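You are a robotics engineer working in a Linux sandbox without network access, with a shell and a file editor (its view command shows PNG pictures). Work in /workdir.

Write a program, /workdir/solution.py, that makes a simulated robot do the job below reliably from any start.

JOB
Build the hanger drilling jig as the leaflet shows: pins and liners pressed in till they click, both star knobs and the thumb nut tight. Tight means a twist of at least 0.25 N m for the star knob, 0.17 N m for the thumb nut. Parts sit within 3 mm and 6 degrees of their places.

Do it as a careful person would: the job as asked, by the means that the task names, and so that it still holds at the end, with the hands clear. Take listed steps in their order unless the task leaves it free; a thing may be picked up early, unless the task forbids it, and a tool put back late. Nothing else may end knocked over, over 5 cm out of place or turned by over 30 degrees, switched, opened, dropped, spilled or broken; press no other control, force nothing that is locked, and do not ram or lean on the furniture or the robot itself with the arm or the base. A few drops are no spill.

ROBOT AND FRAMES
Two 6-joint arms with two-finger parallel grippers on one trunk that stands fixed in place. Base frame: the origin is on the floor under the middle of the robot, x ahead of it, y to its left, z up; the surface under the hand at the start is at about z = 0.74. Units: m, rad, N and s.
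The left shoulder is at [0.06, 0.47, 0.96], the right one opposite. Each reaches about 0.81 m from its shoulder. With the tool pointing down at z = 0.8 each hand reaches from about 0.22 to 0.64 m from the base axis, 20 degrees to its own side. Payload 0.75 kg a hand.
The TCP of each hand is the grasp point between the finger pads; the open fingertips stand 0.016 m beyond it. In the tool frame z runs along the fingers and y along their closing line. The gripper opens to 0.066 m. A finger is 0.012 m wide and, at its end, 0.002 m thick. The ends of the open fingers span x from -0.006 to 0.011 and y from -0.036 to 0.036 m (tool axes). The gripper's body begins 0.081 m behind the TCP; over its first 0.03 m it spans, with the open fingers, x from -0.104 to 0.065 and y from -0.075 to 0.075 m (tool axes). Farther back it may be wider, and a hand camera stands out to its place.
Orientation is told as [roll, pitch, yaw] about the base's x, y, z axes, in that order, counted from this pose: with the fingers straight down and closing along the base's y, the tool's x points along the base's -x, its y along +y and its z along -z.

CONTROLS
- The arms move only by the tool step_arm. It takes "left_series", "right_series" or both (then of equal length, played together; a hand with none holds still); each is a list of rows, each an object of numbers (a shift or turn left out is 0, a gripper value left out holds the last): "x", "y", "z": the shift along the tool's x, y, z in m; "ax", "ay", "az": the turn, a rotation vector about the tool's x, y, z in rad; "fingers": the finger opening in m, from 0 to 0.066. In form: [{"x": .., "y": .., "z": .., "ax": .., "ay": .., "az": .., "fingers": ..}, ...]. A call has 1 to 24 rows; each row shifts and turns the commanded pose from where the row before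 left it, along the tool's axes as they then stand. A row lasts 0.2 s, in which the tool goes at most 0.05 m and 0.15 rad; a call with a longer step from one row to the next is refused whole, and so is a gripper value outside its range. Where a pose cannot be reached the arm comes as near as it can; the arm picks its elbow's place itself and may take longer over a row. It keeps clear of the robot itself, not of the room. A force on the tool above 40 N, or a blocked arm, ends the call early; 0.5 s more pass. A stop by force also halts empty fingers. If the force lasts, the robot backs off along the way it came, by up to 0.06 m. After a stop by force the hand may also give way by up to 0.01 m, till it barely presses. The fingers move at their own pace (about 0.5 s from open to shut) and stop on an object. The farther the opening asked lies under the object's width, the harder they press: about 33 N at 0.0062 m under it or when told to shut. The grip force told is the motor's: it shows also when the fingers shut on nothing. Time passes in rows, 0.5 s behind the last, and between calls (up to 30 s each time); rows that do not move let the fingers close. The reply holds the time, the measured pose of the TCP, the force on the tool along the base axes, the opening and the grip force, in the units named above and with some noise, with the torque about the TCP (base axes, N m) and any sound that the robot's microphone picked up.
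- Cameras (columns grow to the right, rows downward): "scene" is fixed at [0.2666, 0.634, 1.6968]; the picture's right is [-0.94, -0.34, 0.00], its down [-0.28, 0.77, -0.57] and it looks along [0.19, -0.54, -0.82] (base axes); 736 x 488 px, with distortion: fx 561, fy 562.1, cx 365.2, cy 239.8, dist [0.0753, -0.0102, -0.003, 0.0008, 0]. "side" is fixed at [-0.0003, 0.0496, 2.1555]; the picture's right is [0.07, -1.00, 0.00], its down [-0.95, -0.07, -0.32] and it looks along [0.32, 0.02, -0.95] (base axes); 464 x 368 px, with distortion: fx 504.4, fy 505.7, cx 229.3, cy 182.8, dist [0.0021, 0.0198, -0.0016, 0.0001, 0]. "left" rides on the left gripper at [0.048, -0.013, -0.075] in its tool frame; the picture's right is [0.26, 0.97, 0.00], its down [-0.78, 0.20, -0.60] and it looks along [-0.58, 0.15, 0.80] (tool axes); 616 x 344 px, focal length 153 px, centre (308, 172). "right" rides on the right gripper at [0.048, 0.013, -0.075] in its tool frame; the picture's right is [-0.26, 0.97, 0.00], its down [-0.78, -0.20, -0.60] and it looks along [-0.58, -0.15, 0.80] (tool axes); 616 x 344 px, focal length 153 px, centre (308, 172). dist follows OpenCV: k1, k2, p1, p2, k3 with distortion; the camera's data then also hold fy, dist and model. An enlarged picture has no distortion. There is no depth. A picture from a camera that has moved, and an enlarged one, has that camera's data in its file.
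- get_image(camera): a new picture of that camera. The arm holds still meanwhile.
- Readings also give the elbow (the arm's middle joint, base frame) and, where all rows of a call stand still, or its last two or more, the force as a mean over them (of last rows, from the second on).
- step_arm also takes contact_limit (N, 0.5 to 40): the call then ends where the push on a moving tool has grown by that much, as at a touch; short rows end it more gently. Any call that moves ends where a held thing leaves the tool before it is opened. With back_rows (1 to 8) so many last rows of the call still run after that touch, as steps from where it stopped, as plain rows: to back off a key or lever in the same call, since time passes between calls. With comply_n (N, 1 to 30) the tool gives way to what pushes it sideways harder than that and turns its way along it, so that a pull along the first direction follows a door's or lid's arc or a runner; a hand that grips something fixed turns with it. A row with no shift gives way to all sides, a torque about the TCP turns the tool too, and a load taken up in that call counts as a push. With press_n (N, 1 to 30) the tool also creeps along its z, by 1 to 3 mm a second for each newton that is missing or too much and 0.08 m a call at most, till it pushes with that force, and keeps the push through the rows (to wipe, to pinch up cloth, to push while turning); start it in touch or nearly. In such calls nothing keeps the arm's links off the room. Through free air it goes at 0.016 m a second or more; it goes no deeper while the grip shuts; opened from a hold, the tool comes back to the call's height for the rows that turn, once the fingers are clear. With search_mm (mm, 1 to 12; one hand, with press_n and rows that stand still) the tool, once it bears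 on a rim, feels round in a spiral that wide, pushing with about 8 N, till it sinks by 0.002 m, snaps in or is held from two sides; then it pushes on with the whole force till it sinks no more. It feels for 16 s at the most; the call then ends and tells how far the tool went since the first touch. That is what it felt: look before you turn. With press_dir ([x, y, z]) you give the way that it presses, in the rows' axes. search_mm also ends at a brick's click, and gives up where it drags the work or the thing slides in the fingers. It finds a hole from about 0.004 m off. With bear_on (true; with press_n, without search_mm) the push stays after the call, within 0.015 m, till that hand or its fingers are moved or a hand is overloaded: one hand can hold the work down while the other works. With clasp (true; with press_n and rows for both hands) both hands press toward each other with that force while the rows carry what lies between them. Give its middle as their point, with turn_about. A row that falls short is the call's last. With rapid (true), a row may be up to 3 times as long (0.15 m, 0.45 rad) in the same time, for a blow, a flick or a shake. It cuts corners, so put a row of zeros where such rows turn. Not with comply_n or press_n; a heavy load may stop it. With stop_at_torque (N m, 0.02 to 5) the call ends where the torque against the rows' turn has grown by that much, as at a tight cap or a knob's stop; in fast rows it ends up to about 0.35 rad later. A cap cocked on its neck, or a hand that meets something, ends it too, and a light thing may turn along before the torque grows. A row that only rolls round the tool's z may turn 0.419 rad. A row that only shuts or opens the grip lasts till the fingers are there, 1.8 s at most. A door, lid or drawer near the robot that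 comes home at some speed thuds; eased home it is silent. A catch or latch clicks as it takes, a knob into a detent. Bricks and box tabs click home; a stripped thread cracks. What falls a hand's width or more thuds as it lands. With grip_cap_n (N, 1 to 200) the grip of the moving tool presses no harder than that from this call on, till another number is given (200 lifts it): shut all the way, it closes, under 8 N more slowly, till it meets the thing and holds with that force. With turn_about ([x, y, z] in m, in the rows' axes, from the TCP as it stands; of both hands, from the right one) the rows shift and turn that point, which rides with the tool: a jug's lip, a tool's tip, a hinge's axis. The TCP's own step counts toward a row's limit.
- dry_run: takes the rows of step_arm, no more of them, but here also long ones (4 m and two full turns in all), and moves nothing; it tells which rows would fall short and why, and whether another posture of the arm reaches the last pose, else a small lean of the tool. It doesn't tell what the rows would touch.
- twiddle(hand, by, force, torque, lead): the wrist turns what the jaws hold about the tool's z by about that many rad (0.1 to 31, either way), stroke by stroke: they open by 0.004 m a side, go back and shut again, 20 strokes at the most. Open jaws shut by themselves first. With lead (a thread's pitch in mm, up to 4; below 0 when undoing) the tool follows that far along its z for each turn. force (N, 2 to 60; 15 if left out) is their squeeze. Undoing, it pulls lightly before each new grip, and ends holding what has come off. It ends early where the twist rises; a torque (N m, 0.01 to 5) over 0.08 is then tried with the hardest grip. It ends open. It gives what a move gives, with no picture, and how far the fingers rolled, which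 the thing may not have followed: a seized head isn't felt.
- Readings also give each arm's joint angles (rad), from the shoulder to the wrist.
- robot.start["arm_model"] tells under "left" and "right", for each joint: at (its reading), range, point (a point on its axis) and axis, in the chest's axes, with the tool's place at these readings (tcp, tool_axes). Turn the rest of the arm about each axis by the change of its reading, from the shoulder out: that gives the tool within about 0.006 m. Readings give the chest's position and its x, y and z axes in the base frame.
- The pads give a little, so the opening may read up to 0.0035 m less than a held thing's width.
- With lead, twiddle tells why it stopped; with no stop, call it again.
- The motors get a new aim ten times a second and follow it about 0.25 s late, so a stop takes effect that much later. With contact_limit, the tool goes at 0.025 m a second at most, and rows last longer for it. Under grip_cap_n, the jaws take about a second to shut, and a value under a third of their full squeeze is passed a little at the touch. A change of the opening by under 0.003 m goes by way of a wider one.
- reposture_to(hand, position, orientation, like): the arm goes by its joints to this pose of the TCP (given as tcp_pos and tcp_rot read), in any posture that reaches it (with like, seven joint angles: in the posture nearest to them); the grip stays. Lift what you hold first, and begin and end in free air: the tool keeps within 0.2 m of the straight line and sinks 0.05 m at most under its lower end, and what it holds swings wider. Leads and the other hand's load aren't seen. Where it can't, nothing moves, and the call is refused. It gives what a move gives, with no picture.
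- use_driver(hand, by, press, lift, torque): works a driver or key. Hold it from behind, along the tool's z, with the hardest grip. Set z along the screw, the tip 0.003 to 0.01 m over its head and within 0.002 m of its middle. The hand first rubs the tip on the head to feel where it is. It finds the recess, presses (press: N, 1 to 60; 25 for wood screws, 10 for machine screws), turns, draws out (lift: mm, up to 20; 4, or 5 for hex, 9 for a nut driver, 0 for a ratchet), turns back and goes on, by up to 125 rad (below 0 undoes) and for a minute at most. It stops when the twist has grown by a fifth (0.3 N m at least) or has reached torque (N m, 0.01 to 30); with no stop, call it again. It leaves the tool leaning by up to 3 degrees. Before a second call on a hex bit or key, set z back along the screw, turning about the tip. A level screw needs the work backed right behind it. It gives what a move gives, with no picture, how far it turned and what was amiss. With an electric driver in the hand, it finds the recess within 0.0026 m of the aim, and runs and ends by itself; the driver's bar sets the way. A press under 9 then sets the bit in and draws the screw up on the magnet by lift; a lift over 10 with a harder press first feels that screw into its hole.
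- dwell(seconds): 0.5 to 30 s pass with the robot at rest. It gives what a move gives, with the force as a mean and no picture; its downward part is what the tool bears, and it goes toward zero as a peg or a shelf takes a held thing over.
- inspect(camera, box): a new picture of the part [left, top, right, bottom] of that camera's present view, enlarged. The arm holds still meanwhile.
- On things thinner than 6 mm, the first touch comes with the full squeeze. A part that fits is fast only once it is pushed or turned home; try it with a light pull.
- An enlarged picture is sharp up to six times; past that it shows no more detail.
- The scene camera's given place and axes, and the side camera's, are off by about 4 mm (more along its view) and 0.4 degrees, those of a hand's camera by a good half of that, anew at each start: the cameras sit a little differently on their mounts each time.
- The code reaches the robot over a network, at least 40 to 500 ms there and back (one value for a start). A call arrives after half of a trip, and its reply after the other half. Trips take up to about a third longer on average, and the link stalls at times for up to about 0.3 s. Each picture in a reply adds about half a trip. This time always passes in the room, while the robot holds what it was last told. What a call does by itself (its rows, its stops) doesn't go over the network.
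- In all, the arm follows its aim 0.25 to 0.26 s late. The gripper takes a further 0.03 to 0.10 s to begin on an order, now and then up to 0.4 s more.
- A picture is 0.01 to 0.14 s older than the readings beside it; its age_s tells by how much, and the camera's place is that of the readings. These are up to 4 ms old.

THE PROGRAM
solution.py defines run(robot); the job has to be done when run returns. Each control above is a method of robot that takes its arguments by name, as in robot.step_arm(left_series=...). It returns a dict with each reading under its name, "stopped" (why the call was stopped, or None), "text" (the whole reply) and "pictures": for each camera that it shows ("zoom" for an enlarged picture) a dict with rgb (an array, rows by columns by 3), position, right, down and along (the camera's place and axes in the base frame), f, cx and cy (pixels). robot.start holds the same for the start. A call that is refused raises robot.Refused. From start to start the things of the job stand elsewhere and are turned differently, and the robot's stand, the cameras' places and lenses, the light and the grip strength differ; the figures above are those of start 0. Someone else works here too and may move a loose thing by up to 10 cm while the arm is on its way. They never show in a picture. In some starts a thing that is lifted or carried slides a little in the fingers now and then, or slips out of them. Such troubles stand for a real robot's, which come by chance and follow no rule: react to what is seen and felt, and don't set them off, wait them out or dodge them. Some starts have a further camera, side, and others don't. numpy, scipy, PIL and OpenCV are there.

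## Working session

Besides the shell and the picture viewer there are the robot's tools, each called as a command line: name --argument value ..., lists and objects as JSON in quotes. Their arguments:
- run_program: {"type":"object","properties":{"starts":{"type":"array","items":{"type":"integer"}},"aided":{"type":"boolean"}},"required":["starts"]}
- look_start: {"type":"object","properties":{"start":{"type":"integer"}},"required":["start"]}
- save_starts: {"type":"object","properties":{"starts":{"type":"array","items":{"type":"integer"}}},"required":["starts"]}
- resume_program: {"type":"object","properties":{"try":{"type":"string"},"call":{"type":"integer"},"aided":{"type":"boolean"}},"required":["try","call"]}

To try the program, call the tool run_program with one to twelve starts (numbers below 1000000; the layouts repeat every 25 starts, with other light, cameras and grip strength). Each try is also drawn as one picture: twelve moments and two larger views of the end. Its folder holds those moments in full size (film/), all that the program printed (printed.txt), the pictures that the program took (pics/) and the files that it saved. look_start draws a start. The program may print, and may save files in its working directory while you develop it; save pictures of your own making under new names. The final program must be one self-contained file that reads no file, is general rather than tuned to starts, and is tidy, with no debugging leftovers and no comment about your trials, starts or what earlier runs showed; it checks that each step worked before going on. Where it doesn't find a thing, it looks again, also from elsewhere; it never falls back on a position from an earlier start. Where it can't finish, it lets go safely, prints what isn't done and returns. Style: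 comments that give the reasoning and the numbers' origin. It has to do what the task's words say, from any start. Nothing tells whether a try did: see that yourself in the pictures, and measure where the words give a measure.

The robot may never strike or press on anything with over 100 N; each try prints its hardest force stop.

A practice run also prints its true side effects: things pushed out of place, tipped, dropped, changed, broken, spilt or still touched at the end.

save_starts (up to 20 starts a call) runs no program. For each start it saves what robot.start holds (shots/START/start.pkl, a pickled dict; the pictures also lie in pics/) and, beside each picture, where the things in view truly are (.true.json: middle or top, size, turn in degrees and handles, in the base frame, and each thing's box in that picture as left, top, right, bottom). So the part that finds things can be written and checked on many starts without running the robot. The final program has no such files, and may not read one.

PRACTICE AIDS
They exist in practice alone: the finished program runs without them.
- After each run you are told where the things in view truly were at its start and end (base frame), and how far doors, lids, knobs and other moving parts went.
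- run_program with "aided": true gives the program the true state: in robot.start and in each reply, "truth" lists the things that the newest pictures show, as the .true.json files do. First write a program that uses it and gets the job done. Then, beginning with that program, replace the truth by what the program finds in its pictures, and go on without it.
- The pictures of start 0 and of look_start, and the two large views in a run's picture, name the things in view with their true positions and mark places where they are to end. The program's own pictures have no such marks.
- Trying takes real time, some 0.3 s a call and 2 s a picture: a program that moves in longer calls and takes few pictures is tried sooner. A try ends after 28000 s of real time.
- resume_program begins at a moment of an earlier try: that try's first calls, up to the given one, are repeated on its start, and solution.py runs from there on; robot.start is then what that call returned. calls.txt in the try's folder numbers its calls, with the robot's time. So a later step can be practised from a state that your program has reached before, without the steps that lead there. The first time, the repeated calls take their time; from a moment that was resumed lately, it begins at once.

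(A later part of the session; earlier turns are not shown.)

run_program --starts '[328,353,378,318,319,312]' --aided true

```text
start 328: the program ran to its end; ended at 1901 s after 1048 calls; force stops 1, the hardest at 40 N; side effects: dj bush0 is still touched; picture: runs/041_start328/film.png
truly, at the start (base frame, m): backing strip middle [0.423, 0.078, 0.746], turned -177.0 degrees; guide plate middle [0.539, 0.26, 0.758], turned -3.0 degrees; riser block middle [0.623, 0.151, 0.764], turned 90.0 degrees; thick washer middle [0.381, -0.278, 0.744], turned 145.0 degrees; drill bushing middle [0.393, -0.216, 0.758], turned -169.0 degrees; riser block middle [0.379, 0.234, 0.764], turned -94.0 degrees; thick washer middle [0.542, -0.382, 0.744], turned -96.0 degrees; drill bushing middle [0.586, 0.016, 0.764], turned -100.0 degrees; keeper bar middle [0.333, -0.009, 0.751], turned 29.0 degrees; stop pin middle [0.441, 0.077, 0.772], turned -39.0 degrees; star knob middle [0.553, -0.322, 0.754], turned 123.0 degrees; brass liner middle [0.315, -0.079, 0.75], turned -54.0 degrees; stop pin middle [0.459, -0.194, 0.76], turned -143.0 degrees; star knob middle [0.4, -0.121, 0.754], turned 9.0 degrees; brass liner middle [0.673, -0.312, 0.75], turned 160.0 degrees; thumb nut middle [0.426, -0.039, 0.749], turned 7.0 degrees
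truly, at the end (base frame, m): backing strip middle [0.57, 0.02, 0.752], turned -90.0 degrees; guide plate middle [0.57, 0.02, 0.822], turned -90.0 degrees; riser block middle [0.57, -0.065, 0.779], turned 89.0 degrees; thick washer middle [0.57, 0.105, 0.82], turned -130.0 degrees; drill bushing middle [0.524, 0.023, 0.845], turned -124.0 degrees; riser block middle [0.57, 0.105, 0.779], turned -90.0 degrees; thick washer middle [0.57, -0.065, 0.82], turned 5.0 degrees; drill bushing middle [0.615, 0.02, 0.824], turned -113.0 degrees; keeper bar middle [0.333, -0.009, 0.751], turned 29.0 degrees; stop pin middle [0.64, 0.065, 0.766], turned 71.0 degrees; star knob middle [0.569, -0.066, 0.838], turned -52.0 degrees; brass liner middle [0.615, 0.02, 0.814], turned 34.0 degrees; stop pin middle [0.64, -0.025, 0.766], turned 135.0 degrees; star knob middle [0.57, 0.106, 0.838], turned 164.0 degrees; brass liner middle [0.525, 0.02, 0.814], turned 170.0 degrees; thumb nut middle [0.426, -0.039, 0.749], turned 7.0 degrees
Trying again: the stop pin is not seen in its place.
Trying again: the stop pin sits badly in the fingers.
Trying again: the stop pin sits badly in the fingers.
Trying again: the stop pin sits badly in the fingers.
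Trying again: the left arm was stopped (stopped in row 18 (left hand): the force on the tool passed its limit at 40 N (the readings are from after the stop); the commanded pose is now the measured one).
Trying again: the left arm was stopped (stopped in row 3 (left hand): the held thing left the tool; the commanded pose is now the measured one).
dev time cap
sim 1901 real 3005

start 353: the program ran to its end; ended at 958 s after 590 calls; force stops 4, the hardest at 40 N; side effects: none; picture: runs/041_start353/film.png
truly, at the start (base frame, m): backing strip middle [0.423, 0.078, 0.746], turned -177.0 degrees; guide plate middle [0.539, 0.26, 0.758], turned -3.0 degrees; riser block middle [0.623, 0.151, 0.764], turned 90.0 degrees; thick washer middle [0.381, -0.278, 0.744], turned 145.0 degrees; drill bushing middle [0.393, -0.216, 0.758], turned -169.0 degrees; riser block middle [0.379, 0.234, 0.764], turned -94.0 degrees; thick washer middle [0.542, -0.382, 0.744], turned -96.0 degrees; drill bushing middle [0.586, 0.016, 0.764], turned -100.0 degrees; keeper bar middle [0.333, -0.009, 0.751], turned 29.0 degrees; stop pin middle [0.441, 0.077, 0.772], turned -39.0 degrees; star knob middle [0.553, -0.322, 0.754], turned 123.0 degrees; brass liner middle [0.315, -0.079, 0.75], turned -54.0 degrees; stop pin middle [0.459, -0.194, 0.76], turned -143.0 degrees; star knob middle [0.4, -0.121, 0.754], turned 9.0 degrees; brass liner middle [0.673, -0.312, 0.75], turned 160.0 degrees; thumb nut middle [0.426, -0.039, 0.749], turned 7.0 degrees
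truly, at the end (base frame, m): backing strip middle [0.423, 0.078, 0.746], turned -177.0 degrees; guide plate middle [0.539, 0.26, 0.758], turned -3.0 degrees; riser block middle [0.623, 0.151, 0.764], turned 90.0 degrees; thick washer middle [0.381, -0.278, 0.744], turned 145.0 degrees; drill bushing middle [0.393, -0.216, 0.758], turned -169.0 degrees; riser block middle [0.379, 0.234, 0.764], turned -94.0 degrees; thick washer middle [0.542, -0.382, 0.744], turned -96.0 degrees; drill bushing middle [0.372, 0.013, 0.758], turned -95.0 degrees; keeper bar middle [0.333, -0.009, 0.751], turned 29.0 degrees; stop pin middle [0.639, 0.065, 0.766], turned 76.0 degrees; star knob middle [0.553, -0.322, 0.754], turned 123.0 degrees; brass liner middle [0.315, -0.079, 0.75], turned -54.0 degrees; stop pin middle [0.639, -0.026, 0.771], turned 22.0 degrees; star knob middle [0.4, -0.121, 0.754], turned 9.0 degrees; brass liner middle [0.673, -0.312, 0.75], turned 160.0 degrees; thumb nut middle [0.426, -0.039, 0.749], turned 7.0 degrees
Trying again: the stop pin sits badly in the fingers.
Trying again: the left arm was stopped (stopped in row 17 (left hand): the force on the tool passed its limit at 40 N (the readings are from after the stop); the commanded pose is now the measured one).
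Trying again: the left arm was stopped (stopped (left hand): the force on the tool passed its limit at 40 N (the readings are from after the stop); the commanded pose is now the measured one).
Trying again: the left arm was stopped (stopped (left hand): the force on the tool passed its limit at 40 N (the readings are from after the stop); the commanded pose is now the measured one).
Trying again: the left arm was stopped (stopped (left hand): the force on the tool passed its limit at 40 N (the readings are from after the stop); the commanded pose is now the measured one).
Trying again: the stop pin is not seen in its place.
Trying again: the stop pin is not seen in its place.
Trying again: the stop pin is not seen in its place.
Trying again: the stop pin is not seen in its place.
Trying again: the stop pin is not seen in its place.
Trying again: the stop pin is not seen in its place.
Giving up: too many tries.
Not done: stop pin, backing strip, riser, riser, guide plate, washer, washer, star knob, star knob, liner, liner, bushing, bushing, keeper bar, thumb nut.
sim 958 real 1545

start 378: the program ran to its end; ended at 1207 s after 694 calls; force stops 0; side effects: none; picture: runs/041_start378/film.png
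truly, at the start (base frame, m): backing strip middle [0.423, 0.078, 0.746], turned -177.0 degrees; guide plate middle [0.539, 0.26, 0.758], turned -3.0 degrees; riser block middle [0.623, 0.151, 0.764], turned 90.0 degrees; thick washer middle [0.381, -0.278, 0.744], turned 145.0 degrees; drill bushing middle [0.393, -0.216, 0.758], turned -169.0 degrees; riser block middle [0.379, 0.234, 0.764], turned -94.0 degrees; thick washer middle [0.542, -0.382, 0.744], turned -96.0 degrees; drill bushing middle [0.586, 0.016, 0.764], turned -100.0 degrees; keeper bar middle [0.333, -0.009, 0.751], turned 29.0 degrees; stop pin middle [0.441, 0.077, 0.772], turned -39.0 degrees; star knob middle [0.553, -0.322, 0.754], turned 123.0 degrees; brass liner middle [0.315, -0.079, 0.75], turned -54.0 degrees; stop pin middle [0.459, -0.194, 0.76], turned -143.0 degrees; star knob middle [0.4, -0.121, 0.754], turned 9.0 degrees; brass liner middle [0.673, -0.312, 0.75], turned 160.0 degrees; thumb nut middle [0.426, -0.039, 0.749], turned 7.0 degrees
truly, at the end (base frame, m): backing strip middle [0.423, 0.078, 0.746], turned -177.0 degrees; guide plate middle [0.539, 0.26, 0.758], turned -3.0 degrees; riser block middle [0.623, 0.151, 0.764], turned 90.0 degrees; thick washer middle [0.381, -0.278, 0.744], turned 145.0 degrees; drill bushing middle [0.393, -0.216, 0.758], turned -169.0 degrees; riser block middle [0.379, 0.234, 0.764], turned -94.0 degrees; thick washer middle [0.542, -0.382, 0.744], turned -96.0 degrees; drill bushing middle [0.38, -0.067, 0.758], turned -102.0 degrees; keeper bar middle [0.333, -0.009, 0.751], turned 29.0 degrees; stop pin middle [0.64, 0.065, 0.767], turned 9.0 degrees; star knob middle [0.553, -0.322, 0.754], turned 123.0 degrees; brass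 liner middle [0.315, -0.079, 0.75], turned -54.0 degrees; stop pin middle [0.458, -0.013, 0.76], turned 107.0 degrees; star knob middle [0.4, -0.121, 0.754], turned 9.0 degrees; brass liner middle [0.673, -0.312, 0.75], turned 160.0 degrees; thumb nut middle [0.426, -0.039, 0.749], turned 7.0 degrees
Trying again: the stop pin slipped out.
Trying again: the stop pin sits badly in the fingers.
Trying again: the stop pin sits badly in the fingers.
Trying again: the stop pin sits badly in the fingers.
Trying again: the stop pin sits badly in the fingers.
Trying again: the stop pin sits badly in the fingers.
Trying again: the stop pin sits badly in the fingers.
Trying again: the stop pin sits badly in the fingers.
Trying again: the stop pin sits badly in the fingers.
Trying again: the stop pin sits badly in the fingers.
Trying again: the stop pin sits badly in the fingers.
Giving up: too many tries.
Not done: stop pin, backing strip, riser, riser, guide plate, washer, washer, star knob, star knob, liner, liner, bushing, bushing, keeper bar, thumb nut.
sim 1206 real 1860

start 318: the program ran to its end; ended at 1368 s after 742 calls; force stops 0; side effects: none; picture: runs/041_start318/film.png
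truly, at the start (base frame, m): backing strip middle [0.335, 0.176, 0.746], turned 96.0 degrees; guide plate middle [0.529, 0.321, 0.758], turned -7.0 degrees; riser block middle [0.36, 0.303, 0.764], turned 41.0 degrees; thick washer middle [0.294, 0.097, 0.744], turned 131.0 degrees; drill bushing middle [0.619, 0.137, 0.758], turned 75.0 degrees; riser block middle [0.287, 0.313, 0.764], turned -25.0 degrees; thick washer middle [0.398, -0.073, 0.744], turned 119.0 degrees; drill bushing middle [0.349, -0.008, 0.758], turned -6.0 degrees; keeper bar middle [0.391, 0.096, 0.751], turned 8.0 degrees; stop pin middle [0.635, 0.079, 0.76], turned -8.0 degrees; star knob middle [0.518, -0.299, 0.754], turned -86.0 degrees; brass liner middle [0.329, -0.16, 0.75], turned -50.0 degrees; stop pin middle [0.488, -0.09, 0.76], turned -160.0 degrees; star knob middle [0.395, -0.183, 0.754], turned 94.0 degrees; brass liner middle [0.457, -0.296, 0.75], turned 50.0 degrees; thumb nut middle [0.344, -0.085, 0.749], turned -64.0 degrees
truly, at the end (base frame, m): backing strip middle [0.52, 0.069, 0.752], turned 90.0 degrees; guide plate middle [0.52, 0.07, 0.822], turned -90.0 degrees; riser block middle [0.52, -0.015, 0.779], turned -90.0 degrees; thick washer middle [0.521, 0.155, 0.82], turned 131.0 degrees; drill bushing middle [0.565, 0.07, 0.824], turned 74.0 degrees; riser block middle [0.52, 0.155, 0.779], turned 90.0 degrees; thick washer middle [0.52, -0.015, 0.82], turned 135.0 degrees; drill bushing middle [0.475, 0.07, 0.824], turned 10.0 degrees; keeper bar middle [0.519, 0.07, 0.824], turned 90.0 degrees; stop pin middle [0.589, 0.115, 0.766], turned -27.0 degrees; star knob middle [0.521, -0.015, 0.838], turned 92.0 degrees; brass liner middle [0.565,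 0.07, 0.814], turned 7.0 degrees; stop pin middle [0.59, 0.025, 0.766], turned -143.0 degrees; star knob middle [0.519, 0.156, 0.838], turned -119.0 degrees; brass liner middle [0.475, 0.07, 0.814], turned 144.0 degrees; thumb nut middle [0.52, 0.07, 0.843], turned -62.0 degrees
The jig is built.
sim 1368 real 2415

start 319: the program ran to its end; ended at 769 s after 530 calls; force stops 0; side effects: none; picture: runs/041_start319/film.png
truly, at the start (base frame, m): backing strip middle [0.342, 0.112, 0.746], turned 6.0 degrees; guide plate middle [0.486, 0.267, 0.758], turned -178.0 degrees; riser block middle [0.337, 0.352, 0.764], turned 25.0 degrees; thick washer middle [0.329, -0.325, 0.744], turned 159.0 degrees; drill bushing middle [0.623, -0.011, 0.758], turned 114.0 degrees; riser block middle [0.297, 0.269, 0.764], turned -101.0 degrees; thick washer middle [0.322, -0.048, 0.744], turned 163.0 degrees; drill bushing middle [0.343, -0.136, 0.758], turned -163.0 degrees; keeper bar middle [0.275, 0.163, 0.751], turned -149.0 degrees; stop pin middle [0.477, -0.329, 0.76], turned 112.0 degrees; star knob middle [0.666, -0.344, 0.754], turned -153.0 degrees; brass liner middle [0.534, -0.292, 0.75], turned -175.0 degrees; stop pin middle [0.415, -0.035, 0.76], turned 133.0 degrees; star knob middle [0.333, -0.244, 0.754], turned -28.0 degrees; brass liner middle [0.352, 0.004, 0.75], turned -26.0 degrees; thumb nut middle [0.405, -0.248, 0.749], turned 101.0 degrees
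truly, at the end (base frame, m): backing strip middle [0.342, 0.112, 0.746], turned 6.0 degrees; guide plate middle [0.486, 0.267, 0.758], turned -178.0 degrees; riser block middle [0.337, 0.352, 0.764], turned 25.0 degrees; thick washer middle [0.329, -0.325, 0.744], turned 159.0 degrees; drill bushing middle [0.665, 0.033, 0.756], turned -151.0 degrees; riser block middle [0.297, 0.269, 0.764], turned -101.0 degrees; thick washer middle [0.322, -0.048, 0.744], turned 163.0 degrees; drill bushing middle [0.343, -0.136, 0.758], turned -163.0 degrees; keeper bar middle [0.275, 0.163, 0.751], turned -149.0 degrees; stop pin middle [0.591, -0.025, 0.772], turned -137.0 degrees; star knob middle [0.666, -0.344, 0.754], turned -153.0 degrees; brass liner middle [0.534, -0.292, 0.75], turned -175.0 degrees; stop pin middle [0.589, 0.065, 0.766], turned 132.0 degrees; star knob middle [0.333, -0.244, 0.754], turned -28.0 degrees; brass liner middle [0.352, 0.004, 0.75], turned -26.0 degrees; thumb nut middle [0.405, -0.248, 0.749], turned 101.0 degrees
Trying again: the fingers came down on something.
Trying again: the stop pin is not seen in its place.
Trying again: the stop pin is not seen in its place.
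Trying again: the stop pin is not seen in its place.
Trying again: the stop pin is not seen in its place.
Trying again: the stop pin is not seen in its place.
Trying again: the stop pin is not seen in its place.
Trying again: the stop pin is not seen in its place.
Trying again: the stop pin is not seen in its place.
Trying again: the stop pin is not seen in its place.
Trying again: the stop pin is not seen in its place.
Trying again: the stop pin is not seen in its place.
Giving up: too many tries.
Not done: stop pin, backing strip, riser, riser, guide plate, washer, washer, star knob, star knob, liner, liner, bushing, bushing, keeper bar, thumb nut.
sim 768 real 1263

start 312: the program ran to its end; ended at 1490 s after 913 calls; force stops 0; side effects: none; picture: runs/041_start312/film.png
truly, at the start (base frame, m): backing strip middle [0.331, 0.081, 0.746], turned -24.0 degrees; guide plate middle [0.521, 0.201, 0.758], turned 49.0 degrees; riser block middle [0.352, 0.227, 0.764], turned -6.0 degrees; thick washer middle [0.428, -0.227, 0.744], turned -178.0 degrees; drill bushing middle [0.722, -0.269, 0.758], turned 24.0 degrees; riser block middle [0.366, -0.17, 0.764], turned 35.0 degrees; thick washer middle [0.276, -0.102, 0.744], turned 133.0 degrees; drill bushing middle [0.294, -0.214, 0.758], turned 4.0 degrees; keeper bar middle [0.349, -0.281, 0.751], turned 101.0 degrees; stop pin middle [0.576, -0.154, 0.759], turned -103.0 degrees; star knob middle [0.414, -0.012, 0.754], turned -95.0 degrees; brass liner middle [0.36, -0.052, 0.75], turned 94.0 degrees; stop pin middle [0.489, -0.35, 0.76], turned -14.0 degrees; star knob middle [0.533, -0.43, 0.754], turned -110.0 degrees; brass liner middle [0.42, -0.369, 0.75], turned -11.0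 degrees; thumb nut middle [0.616, -0.407, 0.749], turned 9.0 degrees
truly, at the end (base frame, m): backing strip middle [0.519, -0.03, 0.752], turned -90.0 degrees; guide plate middle [0.52, -0.03, 0.822], turned 90.0 degrees; riser block middle [0.52, 0.056, 0.779], turned 90.0 degrees; thick washer middle [0.52, -0.114, 0.82], turned 86.0 degrees; drill bushing middle [0.475, -0.03, 0.824], turned 92.0 degrees; riser block middle [0.52, -0.115, 0.779], turned -91.0 degrees; thick washer middle [0.52, 0.055, 0.82], turned -174.0 degrees; drill bushing middle [0.566, -0.03, 0.824], turned -68.0 degrees; keeper bar middle [0.52, -0.031, 0.824], turned -90.0 degrees; stop pin middle [0.59, 0.015, 0.766], turned -151.0 degrees; star knob middle [0.519, 0.055, 0.838], turned -65.0 degrees; brass liner middle [0.565, -0.03, 0.814], turned 131.0 degrees; stop pin middle [0.589, -0.075, 0.766], turned -64.0 degrees; star knob middle [0.519, -0.116, 0.838], turned -59.0 degrees; brass liner middle [0.475, -0.03, 0.814], turned 94.0 degrees; thumb nut middle [0.52, -0.03, 0.843], turned 99.0 degrees
Trying again: the star knob slipped out.
Trying again: the bushing slipped out.
Trying again: the fingers came down on something.
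Trying again: the keeper bar is not down in its place.
The jig is built.
sim 1490 real 2669
```

```bash
cd /workdir && cat src/c_parts.py src/i_fit.py
```

```text
# ---------------------------------------------------------------- the kit, as measured in close-up pictures

def skin(shape, step=1.5 * MM):
    """Points all over a shape's surface."""
    points = grid(*(np.linspace(a + 1e-4, b - 1e-4, int((b - a) / step) + 2) for a, b in zip(shape.low, shape.high)))
    inside = np.array([shape.depth(layer) > 0 for layer in points])
    return points[inside & ~binary_erosion(inside)]


def core(shape, count=120):
    """Some points well inside a shape."""
    points = np.random.default_rng(0).uniform(shape.low, shape.high, (50 * count, 3))
    return points[shape.depth(points) > 2 * MM][:count]


class Kind:
    """A sort of part, upright, with its origin under its middle.

    ways: in how many turns about its axis it looks the same (0: it is round).
    grips: where the pads may take it, best first: (height, width, poses of the closing line from y).
        The last ones only serve to shift or turn over one that lies awkwardly.
    rests: how else it can lie on a table, as turns (axis, degrees).
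    tips: such turns from which it falls upright when it is let go.
    reversible: it looks the same upside down.
    weight: in N, for the sag of the arm; the heavy ones are reckoned as aluminium.
    dark: only its silhouette shows from afar.
    proud: how far over its seat it may be let go, to be pushed home with the fingertips.
    """

    def __init__(self, name, colour, shape, ways=0, grips=(), rests=(), reversible=False, weight=0.4, tips=(),
                 dark=False, proud=0):
        self.name, self.colour, self.shape, self.ways, self.grips = name, colour, shape, ways, grips
        self.skin, self.core, self.weight, self.proud = skin(shape), core(shape), weight, proud
        self.looks = Silhouette(shape) if dark else shape
        self.middle = np.array([0, 0, shape.high[2] / 2])
        self.radius = norm(shape.points - self.middle, axis=1).max()
        self.rests = [self.tipped(*rest) for rest in [(X, 0), *rests]]
        self.tips = [self.tipped(*tip) for tip in tips]
        tilts = range(15, max([60] + [angle for _, angle in rests]), 15)
        rolls = {2: (0, 90), 5: (0, 36)}.get(ways, [0])
        self.leans = [self.tipped(Y, angle, roll) for roll in rolls for angle in tilts]
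        spins = turn(Z, np.arange(ways or 72) * 2 * np.pi / (ways or 72))
        self.fine_twins = np.vstack([spins] + reversible * [spins @ shift(*2 * self.middle) @ turn(X, np.pi)])
        self.twins = self.fine_twins[::1 if ways else 3]

    def tipped(self, axis, degrees, roll=0):
        """The pose, turned so, with the middle over the origin and the lowest point level with it."""
        T = turn(axis, degrees * DEG) @ turn(Z, roll * DEG) @ shift(*-self.middle)
        return shift(z=-apply(T, self.shape.points)[:, 2].min()) @ T

    def topples(self, T):
        return np.isclose(T[..., 2, 2, None], [tip[2, 2] for tip in self.tips]).any(-1)


BOTH = (-1, 1)
BASE = Kind('base', 'grey', Shape(
    [Box(170, 230, 0.5, 17.6)] + [Rod(8, 17, 18.5, x=i * 73, y=j * 103) for i in BOTH for j in BOTH],
    [Box(131.5, 41.3, 6, 17.6), Box(34, 74, 6, 17.6)] + [Box(61.6, 27.6, 15, 17.6, y=j * 85) for j in BOTH]
    + [Rod(10, 3, 17.6, x=70, y=j * 45) for j in BOTH],
    [Rod(9.8, 10, 92.5, (0, 1), y=j * 85) for j in BOTH]))
RACK = Kind('rack', 'wood', Shape(
    [Box(165, 105, 0.4, 23.3)], [Rod(d, 3, 23.3, x=x, y=j * 31) for x, d in ((-60, 21), (0, 14.5), (60, 10)) for j in BOTH]), 1)

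ACROSS = [np.eye(4)]
ENDWISE = [turn(X, k * np.pi / 2) for k in BOTH]
ASIDE = [shift(2.5 * MM)]  # a little off the axis, where the fingertips would else touch something


def off_centre(mm):
    return [shift(k * mm * MM) for k in BOTH]


PIN = Kind('stop pin', 'grey', Shape([Rod(10, 0, 11.5, (1, 0)), Rod(16, 11.5, 40, (0.6, 1.5))]),
           0, [(29, 16, ACROSS), (22, 16, ACROSS), (29, 16, ASIDE), (35, 16, ACROSS), (38, 16, ACROSS + ASIDE),
               (20, 40, [ASIDE[0] @ ENDWISE[0]]), (4, 10, ACROSS)], [(Y, 90), (Y, 180)], proud=5 * MM)
STRIP = Kind('backing strip', 'wood', Shape([Box(130, 39.8, 0.4, 11.6)]),
             2, [(7, 40, ACROSS), (8.5, 40, ACROSS), (6, 12, ENDWISE), (8, 40, off_centre(25)), (8, 40, off_centre(50))],
             [(X, 90)], True, tips=[(X, 66)])
RISER = Kind('riser', 'blue', Shape([Box(60, 26, 0, 47.8)], [Rod(11.6, 0, 47.8)]),
             2, [(35, 26, ACROSS), (24, 26, ACROSS), (24, 48, ENDWISE), (43, 26, ACROSS), (43, 26, off_centre(16))],
             [(X, 90), (Y, 90)], True, 1.9)
# The plate hangs level from its own stud, which the jaws can take from any side.
PLATE = Kind('guide plate', 'red', Shape(
    [Box(50, 200, 0.3, 11.6), Box(140, 50, 0.3, 11.6)],
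    [Box(41.3, 21.2, 9, 11.6)] + [Rod(11, 0.3, 11.6, y=j * 85) for j in BOTH] + [Rod(20, 0.3, 11.6, x=j * 45) for j in BOTH],
    [Rod(5.4, 9, 35.8, (0, 0.6))]), 2, [(22, 6, turn(Z, np.arange(0, 180, 15) * DEG))], weight=4.3)
WASHER = Kind('washer', 'grey', Shape([Rod(25, 0, 8, (0.7, 0.7))], [Rod(10.8, 0, 8)]),
              0, [(6.5, 25, ACROSS), (8.3, 25, ACROSS), (4, 25, ACROSS), (4, 8, [shift(8 * MM) @ ENDWISE[0]])], [(Y, 90)], True)
# A star knob is held between a lobe and the hollow opposite.
KNOB = Kind('star knob', 'grey', Shape([Rod(21.8, 0, 15.7), Rod(38.3, 15.7, 28, (0, 3.3), lobes=1.85)]),
            5, [(20.5, 38.5, [shift(1.8 * MM) @ turn(Z, k * np.pi / 2) for k in BOTH]), (6, 22, ACROSS), (14, 28, ENDWISE[:1])],
            [(Y, -90), (Y, 90), (Y, -62), (Y, 180)], dark=True)
LINER = Kind('liner', 'yellow', Shape([Rod(19.9, 0, 12.2, (0.8, 0)), Rod(26, 12.2, 19.7, (0, 0.7))], [Rod(14.3, 0, 19.7)]),
             0, [(18.5, 26, ACROSS), (20.3, 26, ACROSS), (16, 26, ACROSS), (20.3, 26, ASIDE), (3, 20, ACROSS),
                 (10, 20, ENDWISE[:1]), (10, 29, [shift(y=1.5 * MM) @ turn(X, 40 * DEG)])],
             [(Y, 90), (Y, 76), (Y, 180)])
BUSHING = Kind('bushing', 'grey', Shape(
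    [Rod(14.1, 0, 19.3, (0.8, 0)), Rod(32, 19.3, 23, (0, 0.7)), Rod(23.8, 23, 37, (0, 0.7))], [Rod(9, 0, 37)]),
    0, [(31.5, 24, ACROSS), (21, 32, ACROSS), (35, 24, ACROSS), (31.5, 24, ASIDE), (6, 14, ACROSS),
        (18.5, 41, [shift(y=2.5 * MM) @ turn(X, 63 * DEG)])], [(Y, 106), (Y, 65), (Y, 180)])
KEEPER = Kind('keeper bar', 'yellow', Shape([Box(39.7, 20, 0, 16.1), Box(64, 20, 16.1, 20.9)], [Rod(7.1, 0, 20.9)]),
              2, [(13, 20, ACROSS), (10.5, 21, ENDWISE), (4, 40, [shift(y=k * 4.5 * MM) @ turn(Z, np.pi / 2) for k in BOTH]),
                  (17, 20, off_centre(12)), (18, 20, off_centre(25)), (4, 20, off_centre(12))], [(X, 90), (Y, 180)], tips=[(X, 28)])
NUT = Kind('thumb nut', 'yellow', Shape([Rod(18.5, 0, 8), Rod(25, 8, 17.8, (0, 0.7))], [Rod(6.4, 0, 17.8)]),
           0, [(13, 25, ACROSS), (15, 25, ACROSS), (8.5, 25, ACROSS), (9, 18, ENDWISE[:1]),
               (9, 28, [shift(y=1.5 * MM) @ turn(X, 39 * DEG)]), (1.5, 18.5, ACROSS)],
           [(Y, 90), (Y, 68), (Y, 180)])
KINDS = [PIN, STRIP, RISER, PLATE, WASHER, KNOB, LINER, BUSHING, KEEPER, NUT]


class Place:
    """Where a part belongs on its holder. It goes the last depth (mm) down a hole or a stud."""

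    def __init__(self, kind, holder, x, y, z, depth):
        self.kind, self.holder, self.T, self.depth = kind, holder, shift(x * MM, y * MM, z * MM), depth * MM


# The leaflet's steps in their order. The base's studs end 93.5 mm over the table, the risers at
# 64 mm and the plate at 76 mm; the plate's own stud ends 35.8 mm over its underside.
STEPS = [[Place(PIN, BASE, 70, j * 45, 6.2, 11.5) for j in BOTH],
         [Place(STRIP, BASE, 0, 0, 6, 11.5)],
         [Place(RISER, BASE, 0, j * 85, 15, 78.5) for j in BOTH],
         [Place(PLATE, BASE, 0, 0, 64, 29.5)],
         [Place(WASHER, BASE, 0, j * 85, 76, 17.5) for j in BOTH],
         [Place(KNOB, BASE, 0, j * 85, 84, 9.5) for j in BOTH],
         [Place(LINER, PLATE, j * 45, 0, -0.4, 12.2) for j in BOTH],
         [Place(BUSHING, PLATE, j * 45, 0, 0.8, 19.3) for j in BOTH],
         [Place(KEEPER, PLATE, 0, 0, 9, 26.8)],
         [Place(NUT, PLATE, 0, 0, 29.9, 5.9)]]
PLACES = sum(STEPS, [])
PRESSED = (PIN, LINER)
# The threads are M10 and M6: the pitch, the twist (N m) that the job calls tight, and how far
# under its width the part is gripped while it runs down (about 5 N a millimetre).
SCREWED = {KNOB: (1.5 * MM, 0.25, 2.5 * MM), NUT: (1 * MM, 0.17, 5 * MM)}


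class Part:
    """place: where it has been put in. home: it is also down, clicked or tight."""

    def __init__(self, kind, T):
        self.kind, self.T, self.place, self.home, self.lost, self.tamped = kind, T, None, False, False, 0

    @property
    def middle(self):
        return apply(self.T, self.kind.middle)

    @property
    def skin(self):
        return apply(self.T, self.kind.skin)


# ---------------------------------------------------------------- putting the held part in

def next_guess(misses):
    """Where a hole most likely is, given the offsets at which the part has stood on its rim.

    It is mostly within 1 mm of where it is thought to be, and takes the part from about 1.2 mm off.
    """
    steps = np.arange(-4, 4.1, 0.25) * MM
    offsets = grid(steps, steps)
    belief = sum(share * np.exp(-(offsets ** 2).sum(-1) / (2 * sigma ** 2)) / sigma ** 2
                 for share, sigma in ((0.7, 0.9 * MM), (0.3, 2 * MM)))
    for miss in misses:
        belief *= 1 - 0.7 * np.exp(-(norm(offsets - miss, axis=-1) / (1.3 * MM)) ** 4)
    return offsets.reshape(-1, 2)[gaussian_filter(belief, 3).argmax()]


def rub(arm, goal, height):
    """Rubs the part over the rim in a spiral of 3 mm, bearing down with 4 N; an oblong one is also turned to and fro."""
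    yaw = 1.5 * (arm.part.kind.ways == 2)
    poses = [arm.tool(nudge(goal, spread(r * np.cos(a), r * np.sin(a), 0, 0, 0, yaw * np.sin(1.7 * a))), height)
             for r, a in np.linspace((1, 0), (3, 6 * np.pi), 24)]
    arm.play(arm.rows(arm.aims(poses, arm.q, (0, 0, -4))))
    show(arm, goal, 'rubbed')  #DBG


def enter(arm, goal, depth, misses):
    """Pecks at the hole or the stud; tells whether the part went on.

    The arm is too soft to slide a part to a given spot, so it lifts between tries. From the third
    miss on it rubs as well. That swivels the part between the pads, so it is the call's last try.
    """
    # On the rim the hand reads up to 2 mm too low, and 5 mm with the plate on one stud. A pin meets its catch after 4 mm.
    entered = depth - {PIN: 2.6, PLATE: 5.5}.get(arm.part.kind, 4) * MM
    while True:
        guess = shift(*next_guess(misses)) @ goal
        arm.glide(arm.tool(guess, depth + 3 * MM), 6 * MM)
        arm.settle(arm.tool(guess, depth + 3 * MM), MM, 3)
        above = arm.off(goal)
        arm.glide(arm.tool(guess, depth - 8 * MM), 2.4 * MM)
        show(arm, goal, 'peck %s from %s' % (next_guess(misses) / MM, above[:3] / MM))  #DBG
        if arm.off(goal)[2] < entered:
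            return True
        misses += [above[:2], (above + arm.off(goal))[:2] / 2]
        if len(misses) > 4:
            rub(arm, guess, depth - MM)
            arm.glide(arm.tool(guess, depth - 8 * MM), 2.4 * MM)
            show(arm, goal, 'after')  #DBG
            return arm.off(goal)[2] < entered


def jiggle(arm, goal, strength):
    """Bears down lightly while pushing and twisting the part to and fro: once in its pocket, it stays."""
    aims = []
    for a in np.linspace(0, 2 * np.pi, 17)[1:]:
        q = arm.joints(arm.tool(nudge(goal, spread(0, 0, 0, 0, 0, 1.5 * strength * np.sin(3 * a)))), arm.q)
        aims.append(arm.aim(q, 0 * q, (3 * strength * np.sin(2 * a), 1.5 * strength * np.sin(a), -4)))
    arm.play(arm.rows(aims))
    show(arm, goal, 'jiggled')  #DBG


def wriggle(arm, goal, height):
    """Comes down past a snag at that height, pushing the part round in a circle with 4 N and twisting it."""
    arm.glide(arm.tool(goal, height + 3 * MM), 4 * MM)
    heading = arm.joints(arm.tool(goal), arm.q) - arm.joints(arm.tool(goal, 10 * MM), arm.q)
    aims = []
    for a, sunk in np.linspace((0, -MM), (2 * np.pi, 5 * MM), 17)[1:]:
        q = arm.joints(arm.tool(nudge(goal, spread(0, 0, 0, 0, 0, np.sin(3 * a))), height - sunk), arm.q)
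        aims.append(arm.aim(q, heading, (4 * np.sin(2 * a), 4 * np.cos(2 * a), 0)))
    arm.play(arm.rows(aims + [arm.aim(q, heading)] * 2))
    show(arm, goal, 'wriggled')  #DBG


def press(arm, tool, forces):
    """Pushes down towards the tool's pose with each force (N) in turn, till the part clicks."""
    q = arm.joints(tool, arm.q)
    heading = q - arm.joints(shift(z=10 * MM) @ tool, q)
    for force in forces:
        if not arm.clicked:
            arm.play(arm.rows([arm.aim(q, heading, (0, 0, -force))] * 2))
            say('    F%d' % force, mmdeg(gap(arm.hand, tool)), 'F', arm.force, 'M', arm.torque * 10)  #DBG


def drive_home(arm, goal, depth, strength):
    """Brings a part that has entered down to its seat; tells whether it may be let go."""
    kind = arm.part.kind
    # The base's studs have a shoulder where their thread ends, 17.5 mm from the top.
    snag = depth - 17.5 * MM if kind in (RISER, PLATE) else 0
    for _ in range(3):
        if snag:
            wriggle(arm, goal, snag)
        # The plate swings aside if it is on one stud only.
        if norm(arm.off(goal)[:2]) > 7 * MM:
            return False
        arm.lower(arm.tool(goal, -1.5 * MM))
        show(arm, goal, 'down')  #DBG
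        snag = arm.off(goal)[2]
        # A pin that stays higher has not entered, but swivelled between the pads.
        if snag < 7 * MM or kind is PIN:
            break
    if snag > 7 * MM:
        return False
    if kind in PRESSED:
        # The catch gives at 12 to 15 N; at about 18 N the part would slide in the pads.
        press(arm, arm.tool(goal), (9, 13, 16))
        return arm.off(goal)[2] < 7 * MM
    # The pockets of the risers and the keeper are 2.6 mm deep: too little to tell by the readings.
    if kind in (RISER, KEEPER) or kind is STRIP and snag > MM:
        jiggle(arm, goal, strength)
    if arm.off(goal)[2] > 2 * MM:
        jiggle(arm, goal, 1.4 * strength)
    return arm.off(goal)[2] < 3.5 * MM


TAMPING = {PIN: 3 * MM, LINER: 18 * MM}  # the fingertips stand on a pin's middle, and on both sides of a liner's bore


def tamping(arm, part, relief):
    """The least cost of standing the fingertips on a pin or a liner, and the tool's pose for it."""
    top = apply(part.T, 2 * part.kind.middle)
    tools = np.array([pose(top) @ leaning(yaw * DEG, lean * DEG) @ shift(-10.5 * MM * (lean > 0), 0, -16 * MM)
                      for yaw in range(0, 360, 15) for lean in range(-40, 65, 5)])
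    cost = hand_cost(arm, shift(z=-4 * MM) @ tools, np.full(len(tools), TAMPING[part.kind] - SLACK), relief, 30 * MM)
    return cost.min(), tools[cost.argmin()]


def tamp(arm, kind, tool):
    """Pushes a pin or a liner that stands in its hole home with the fingertips."""
    arm.play([{'fingers': TAMPING[kind]}] + arm.rows(arm.line(shift(z=3 * MM) @ tool, 8 * MM)))
    arm.settle(shift(z=3 * MM) @ tool)
    arm.glide(shift(z=-2 * MM) @ tool, 2 * MM)
    press(arm, shift(z=-4 * MM) @ tool, (9, 14, 19, 24))
    arm.play(arm.rows([arm.aim(arm.q, 0 * arm.q)] * 2 + arm.line(shift(z=40 * MM) @ tool, 12 * MM)))


WRIST_FRICTION = 0.16  # N m; turning a free part reads 0.08 to 0.2


def about(T, point, angle):
    """T turned about the upright through the point; an array of angles gives an array of poses."""
    return pose(point) @ turn(Z, angle) @ pose(-point) @ T


def turning_room(arm, kind, tool, point, relief):
    """The least and the greatest angle by which the open hand can turn about the upright through the point."""
    angles = np.arange(-8, 9) * STROKE / 4
    fine = hand_cost(arm, about(tool, point, angles), np.full(17, kind.grips[0][1] * MM + 3 * MM), relief, 0) < 14
    return [sign * STROKE / 4 * np.argmin(np.r_[side, False]) for sign, side in ((-1, fine[7::-1]), (1, fine[9:]))]


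def arc(arm, tool, point, angle, step, push=(0, 0, 0)):
    """Rows that swing the hand round the upright through the point, to that angle from the tool's pose."""
    now = gap(arm.hand, tool)[5]
    # The last rows are shorter, or the arm would overshoot upwards by a centimetre.
    shares = np.cumsum([1] * int(abs(angle - now) / step) + [0.65, 0.35])
    angles = now + (angle - now) * shares / shares[-1]
    return arm.rows(arm.aims(about(tool, point, angles), arm.q, push), rapid=step > 0.15)


def start_thread(arm, goal, depth, room):
    """Sets the part on its stud and turns it; a light pull tells whether the thread has taken it."""
    arm.glide(arm.tool(goal, depth + 3 * MM), 6 * MM)
    arm.settle(arm.tool(goal, depth + 3 * MM), 0.8 * MM, 4)
    arm.glide(arm.tool(goal, depth - 2 * MM), 2 * MM)
    show(arm, goal, 'set')  #DBG
    arm.play(arc(arm, arm.tool(goal, depth), goal[:3, 3], room[0], 0.13, (0, 0, -2)))
    show(arm, goal, 'turned')  #DBG
    low = arm.hand
    arm.glide(shift(z=5 * MM) @ low, 2 * MM)
    show(arm, goal, 'pulled')  #DBG
    return arm.hand[2, 3] - low[2, 3] < 2 * MM


def twist(arm, tool, point, end, wanted):
    """Turns on by 4 degrees at a time and reads the twist at rest; gives the most that was read."""
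    most = 0
    for angle in np.arange(gap(arm.hand, tool)[5], end - 10 * DEG, -4 * DEG)[1:9]:
        arm.play(arm.rows(arm.aims(about(tool, point, np.array([angle + 2 * DEG, angle])), arm.q)))
        most = max(most, arm.torque[2] - WRIST_FRICTION)
        say('    twist', mmdeg(gap(arm.hand, about(tool, point, angle))), 'M', arm.torque * 10, 'w %.1f' % (arm.opening / MM))  #DBG
        if most > wanted:
            break
    return most


def run_down(arm, kind, tool, point, rise, room):
    """Screws down a part that is still rise over its seat; tells whether it ended tight.

    tool is the grip on the seated part. The base is too far off for the fingers to stand upright
    over the studs, so instead of twiddling, the whole hand swings round the stud, leaning.
    """
    pitch, tight, squeeze = SCREWED[kind]
    width, (end, start) = kind.grips[0][1] * MM, room
    tool = shift(*(point - apply(tool, PAD))[:2]) @ tool
    trim, angle = 0, gap(arm.hand, tool)[5]
    while rise > -3 * pitch:
        grip = shift(z=max(rise, 0) + trim) @ tool
        # Fast strokes would stop late, so they end well before the seat and grip lightly.
        fast = rise > pitch * (1 + min(start - end, 3 * STROKE) / (2 * np.pi))
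        # Going back by whole tenths of a turn, the pads meet a lobe and a hollow of the star knob
        # again. Anywhere else their squeeze alone would twist it by up to 0.6 N m.
        begin = angle + min(start - angle + 5 * DEG, (3 if fast else 2) * STROKE + DEG) // (STROKE / 2) * STROKE / 2
        arm.play([{'fingers': width + 13 * MM}] + arc(arm, grip, point, begin, 0.4)
                 + [{'fingers': width - squeeze if fast else 0.0}], rapid=True)
        say('    back', mmdeg(gap(arm.hand, about(grip, point, begin))), 'F', arm.force, 'M', arm.torque * 10, 'w %.1f' % (arm.opening / MM), 'trim %.1f' % (trim / MM))  #DBG
        if abs(arm.opening - width) > 4 * MM:
            return False
        sunk = grip[2, 3] - arm.hand[2, 3]
        arm.play(arc(arm, grip, point, end, 0.4 if fast else 0.12), rapid=bool(fast), stop_at_torque=tight)
        say('    fore', mmdeg(gap(arm.hand, about(grip, point, gap(arm.hand, tool)[5]))), 'F', arm.force, 'M', arm.torque * 10, 'w %.1f' % (arm.opening / MM), 'turned %d rise %.1f' % ((begin - gap(arm.hand, tool)[5]) / DEG, rise / MM))  #DBG
        trim = np.clip((trim + sunk) / 2, -4 * MM, 6 * MM)
        if arm.stopped and fast and kind is KNOB:
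            return False
        # A stop also comes of a push from the side, and the hand falls back after it: the twist has to be measured.
        if arm.stopped or not fast and arm.torque[2] > WRIST_FRICTION + tight / 2:
            if fast:
                arm.grip(0)
            most = twist(arm, grip, point, end, 1.6 * tight)
            truly(arm, kind, tool, 1)  #DBG
            if most > 1.2 * tight:
                return True
        angle = gap(arm.hand, tool)[5]
        rise -= pitch * max(begin - angle, STROKE / 4) / (2 * np.pi)
    return False
```

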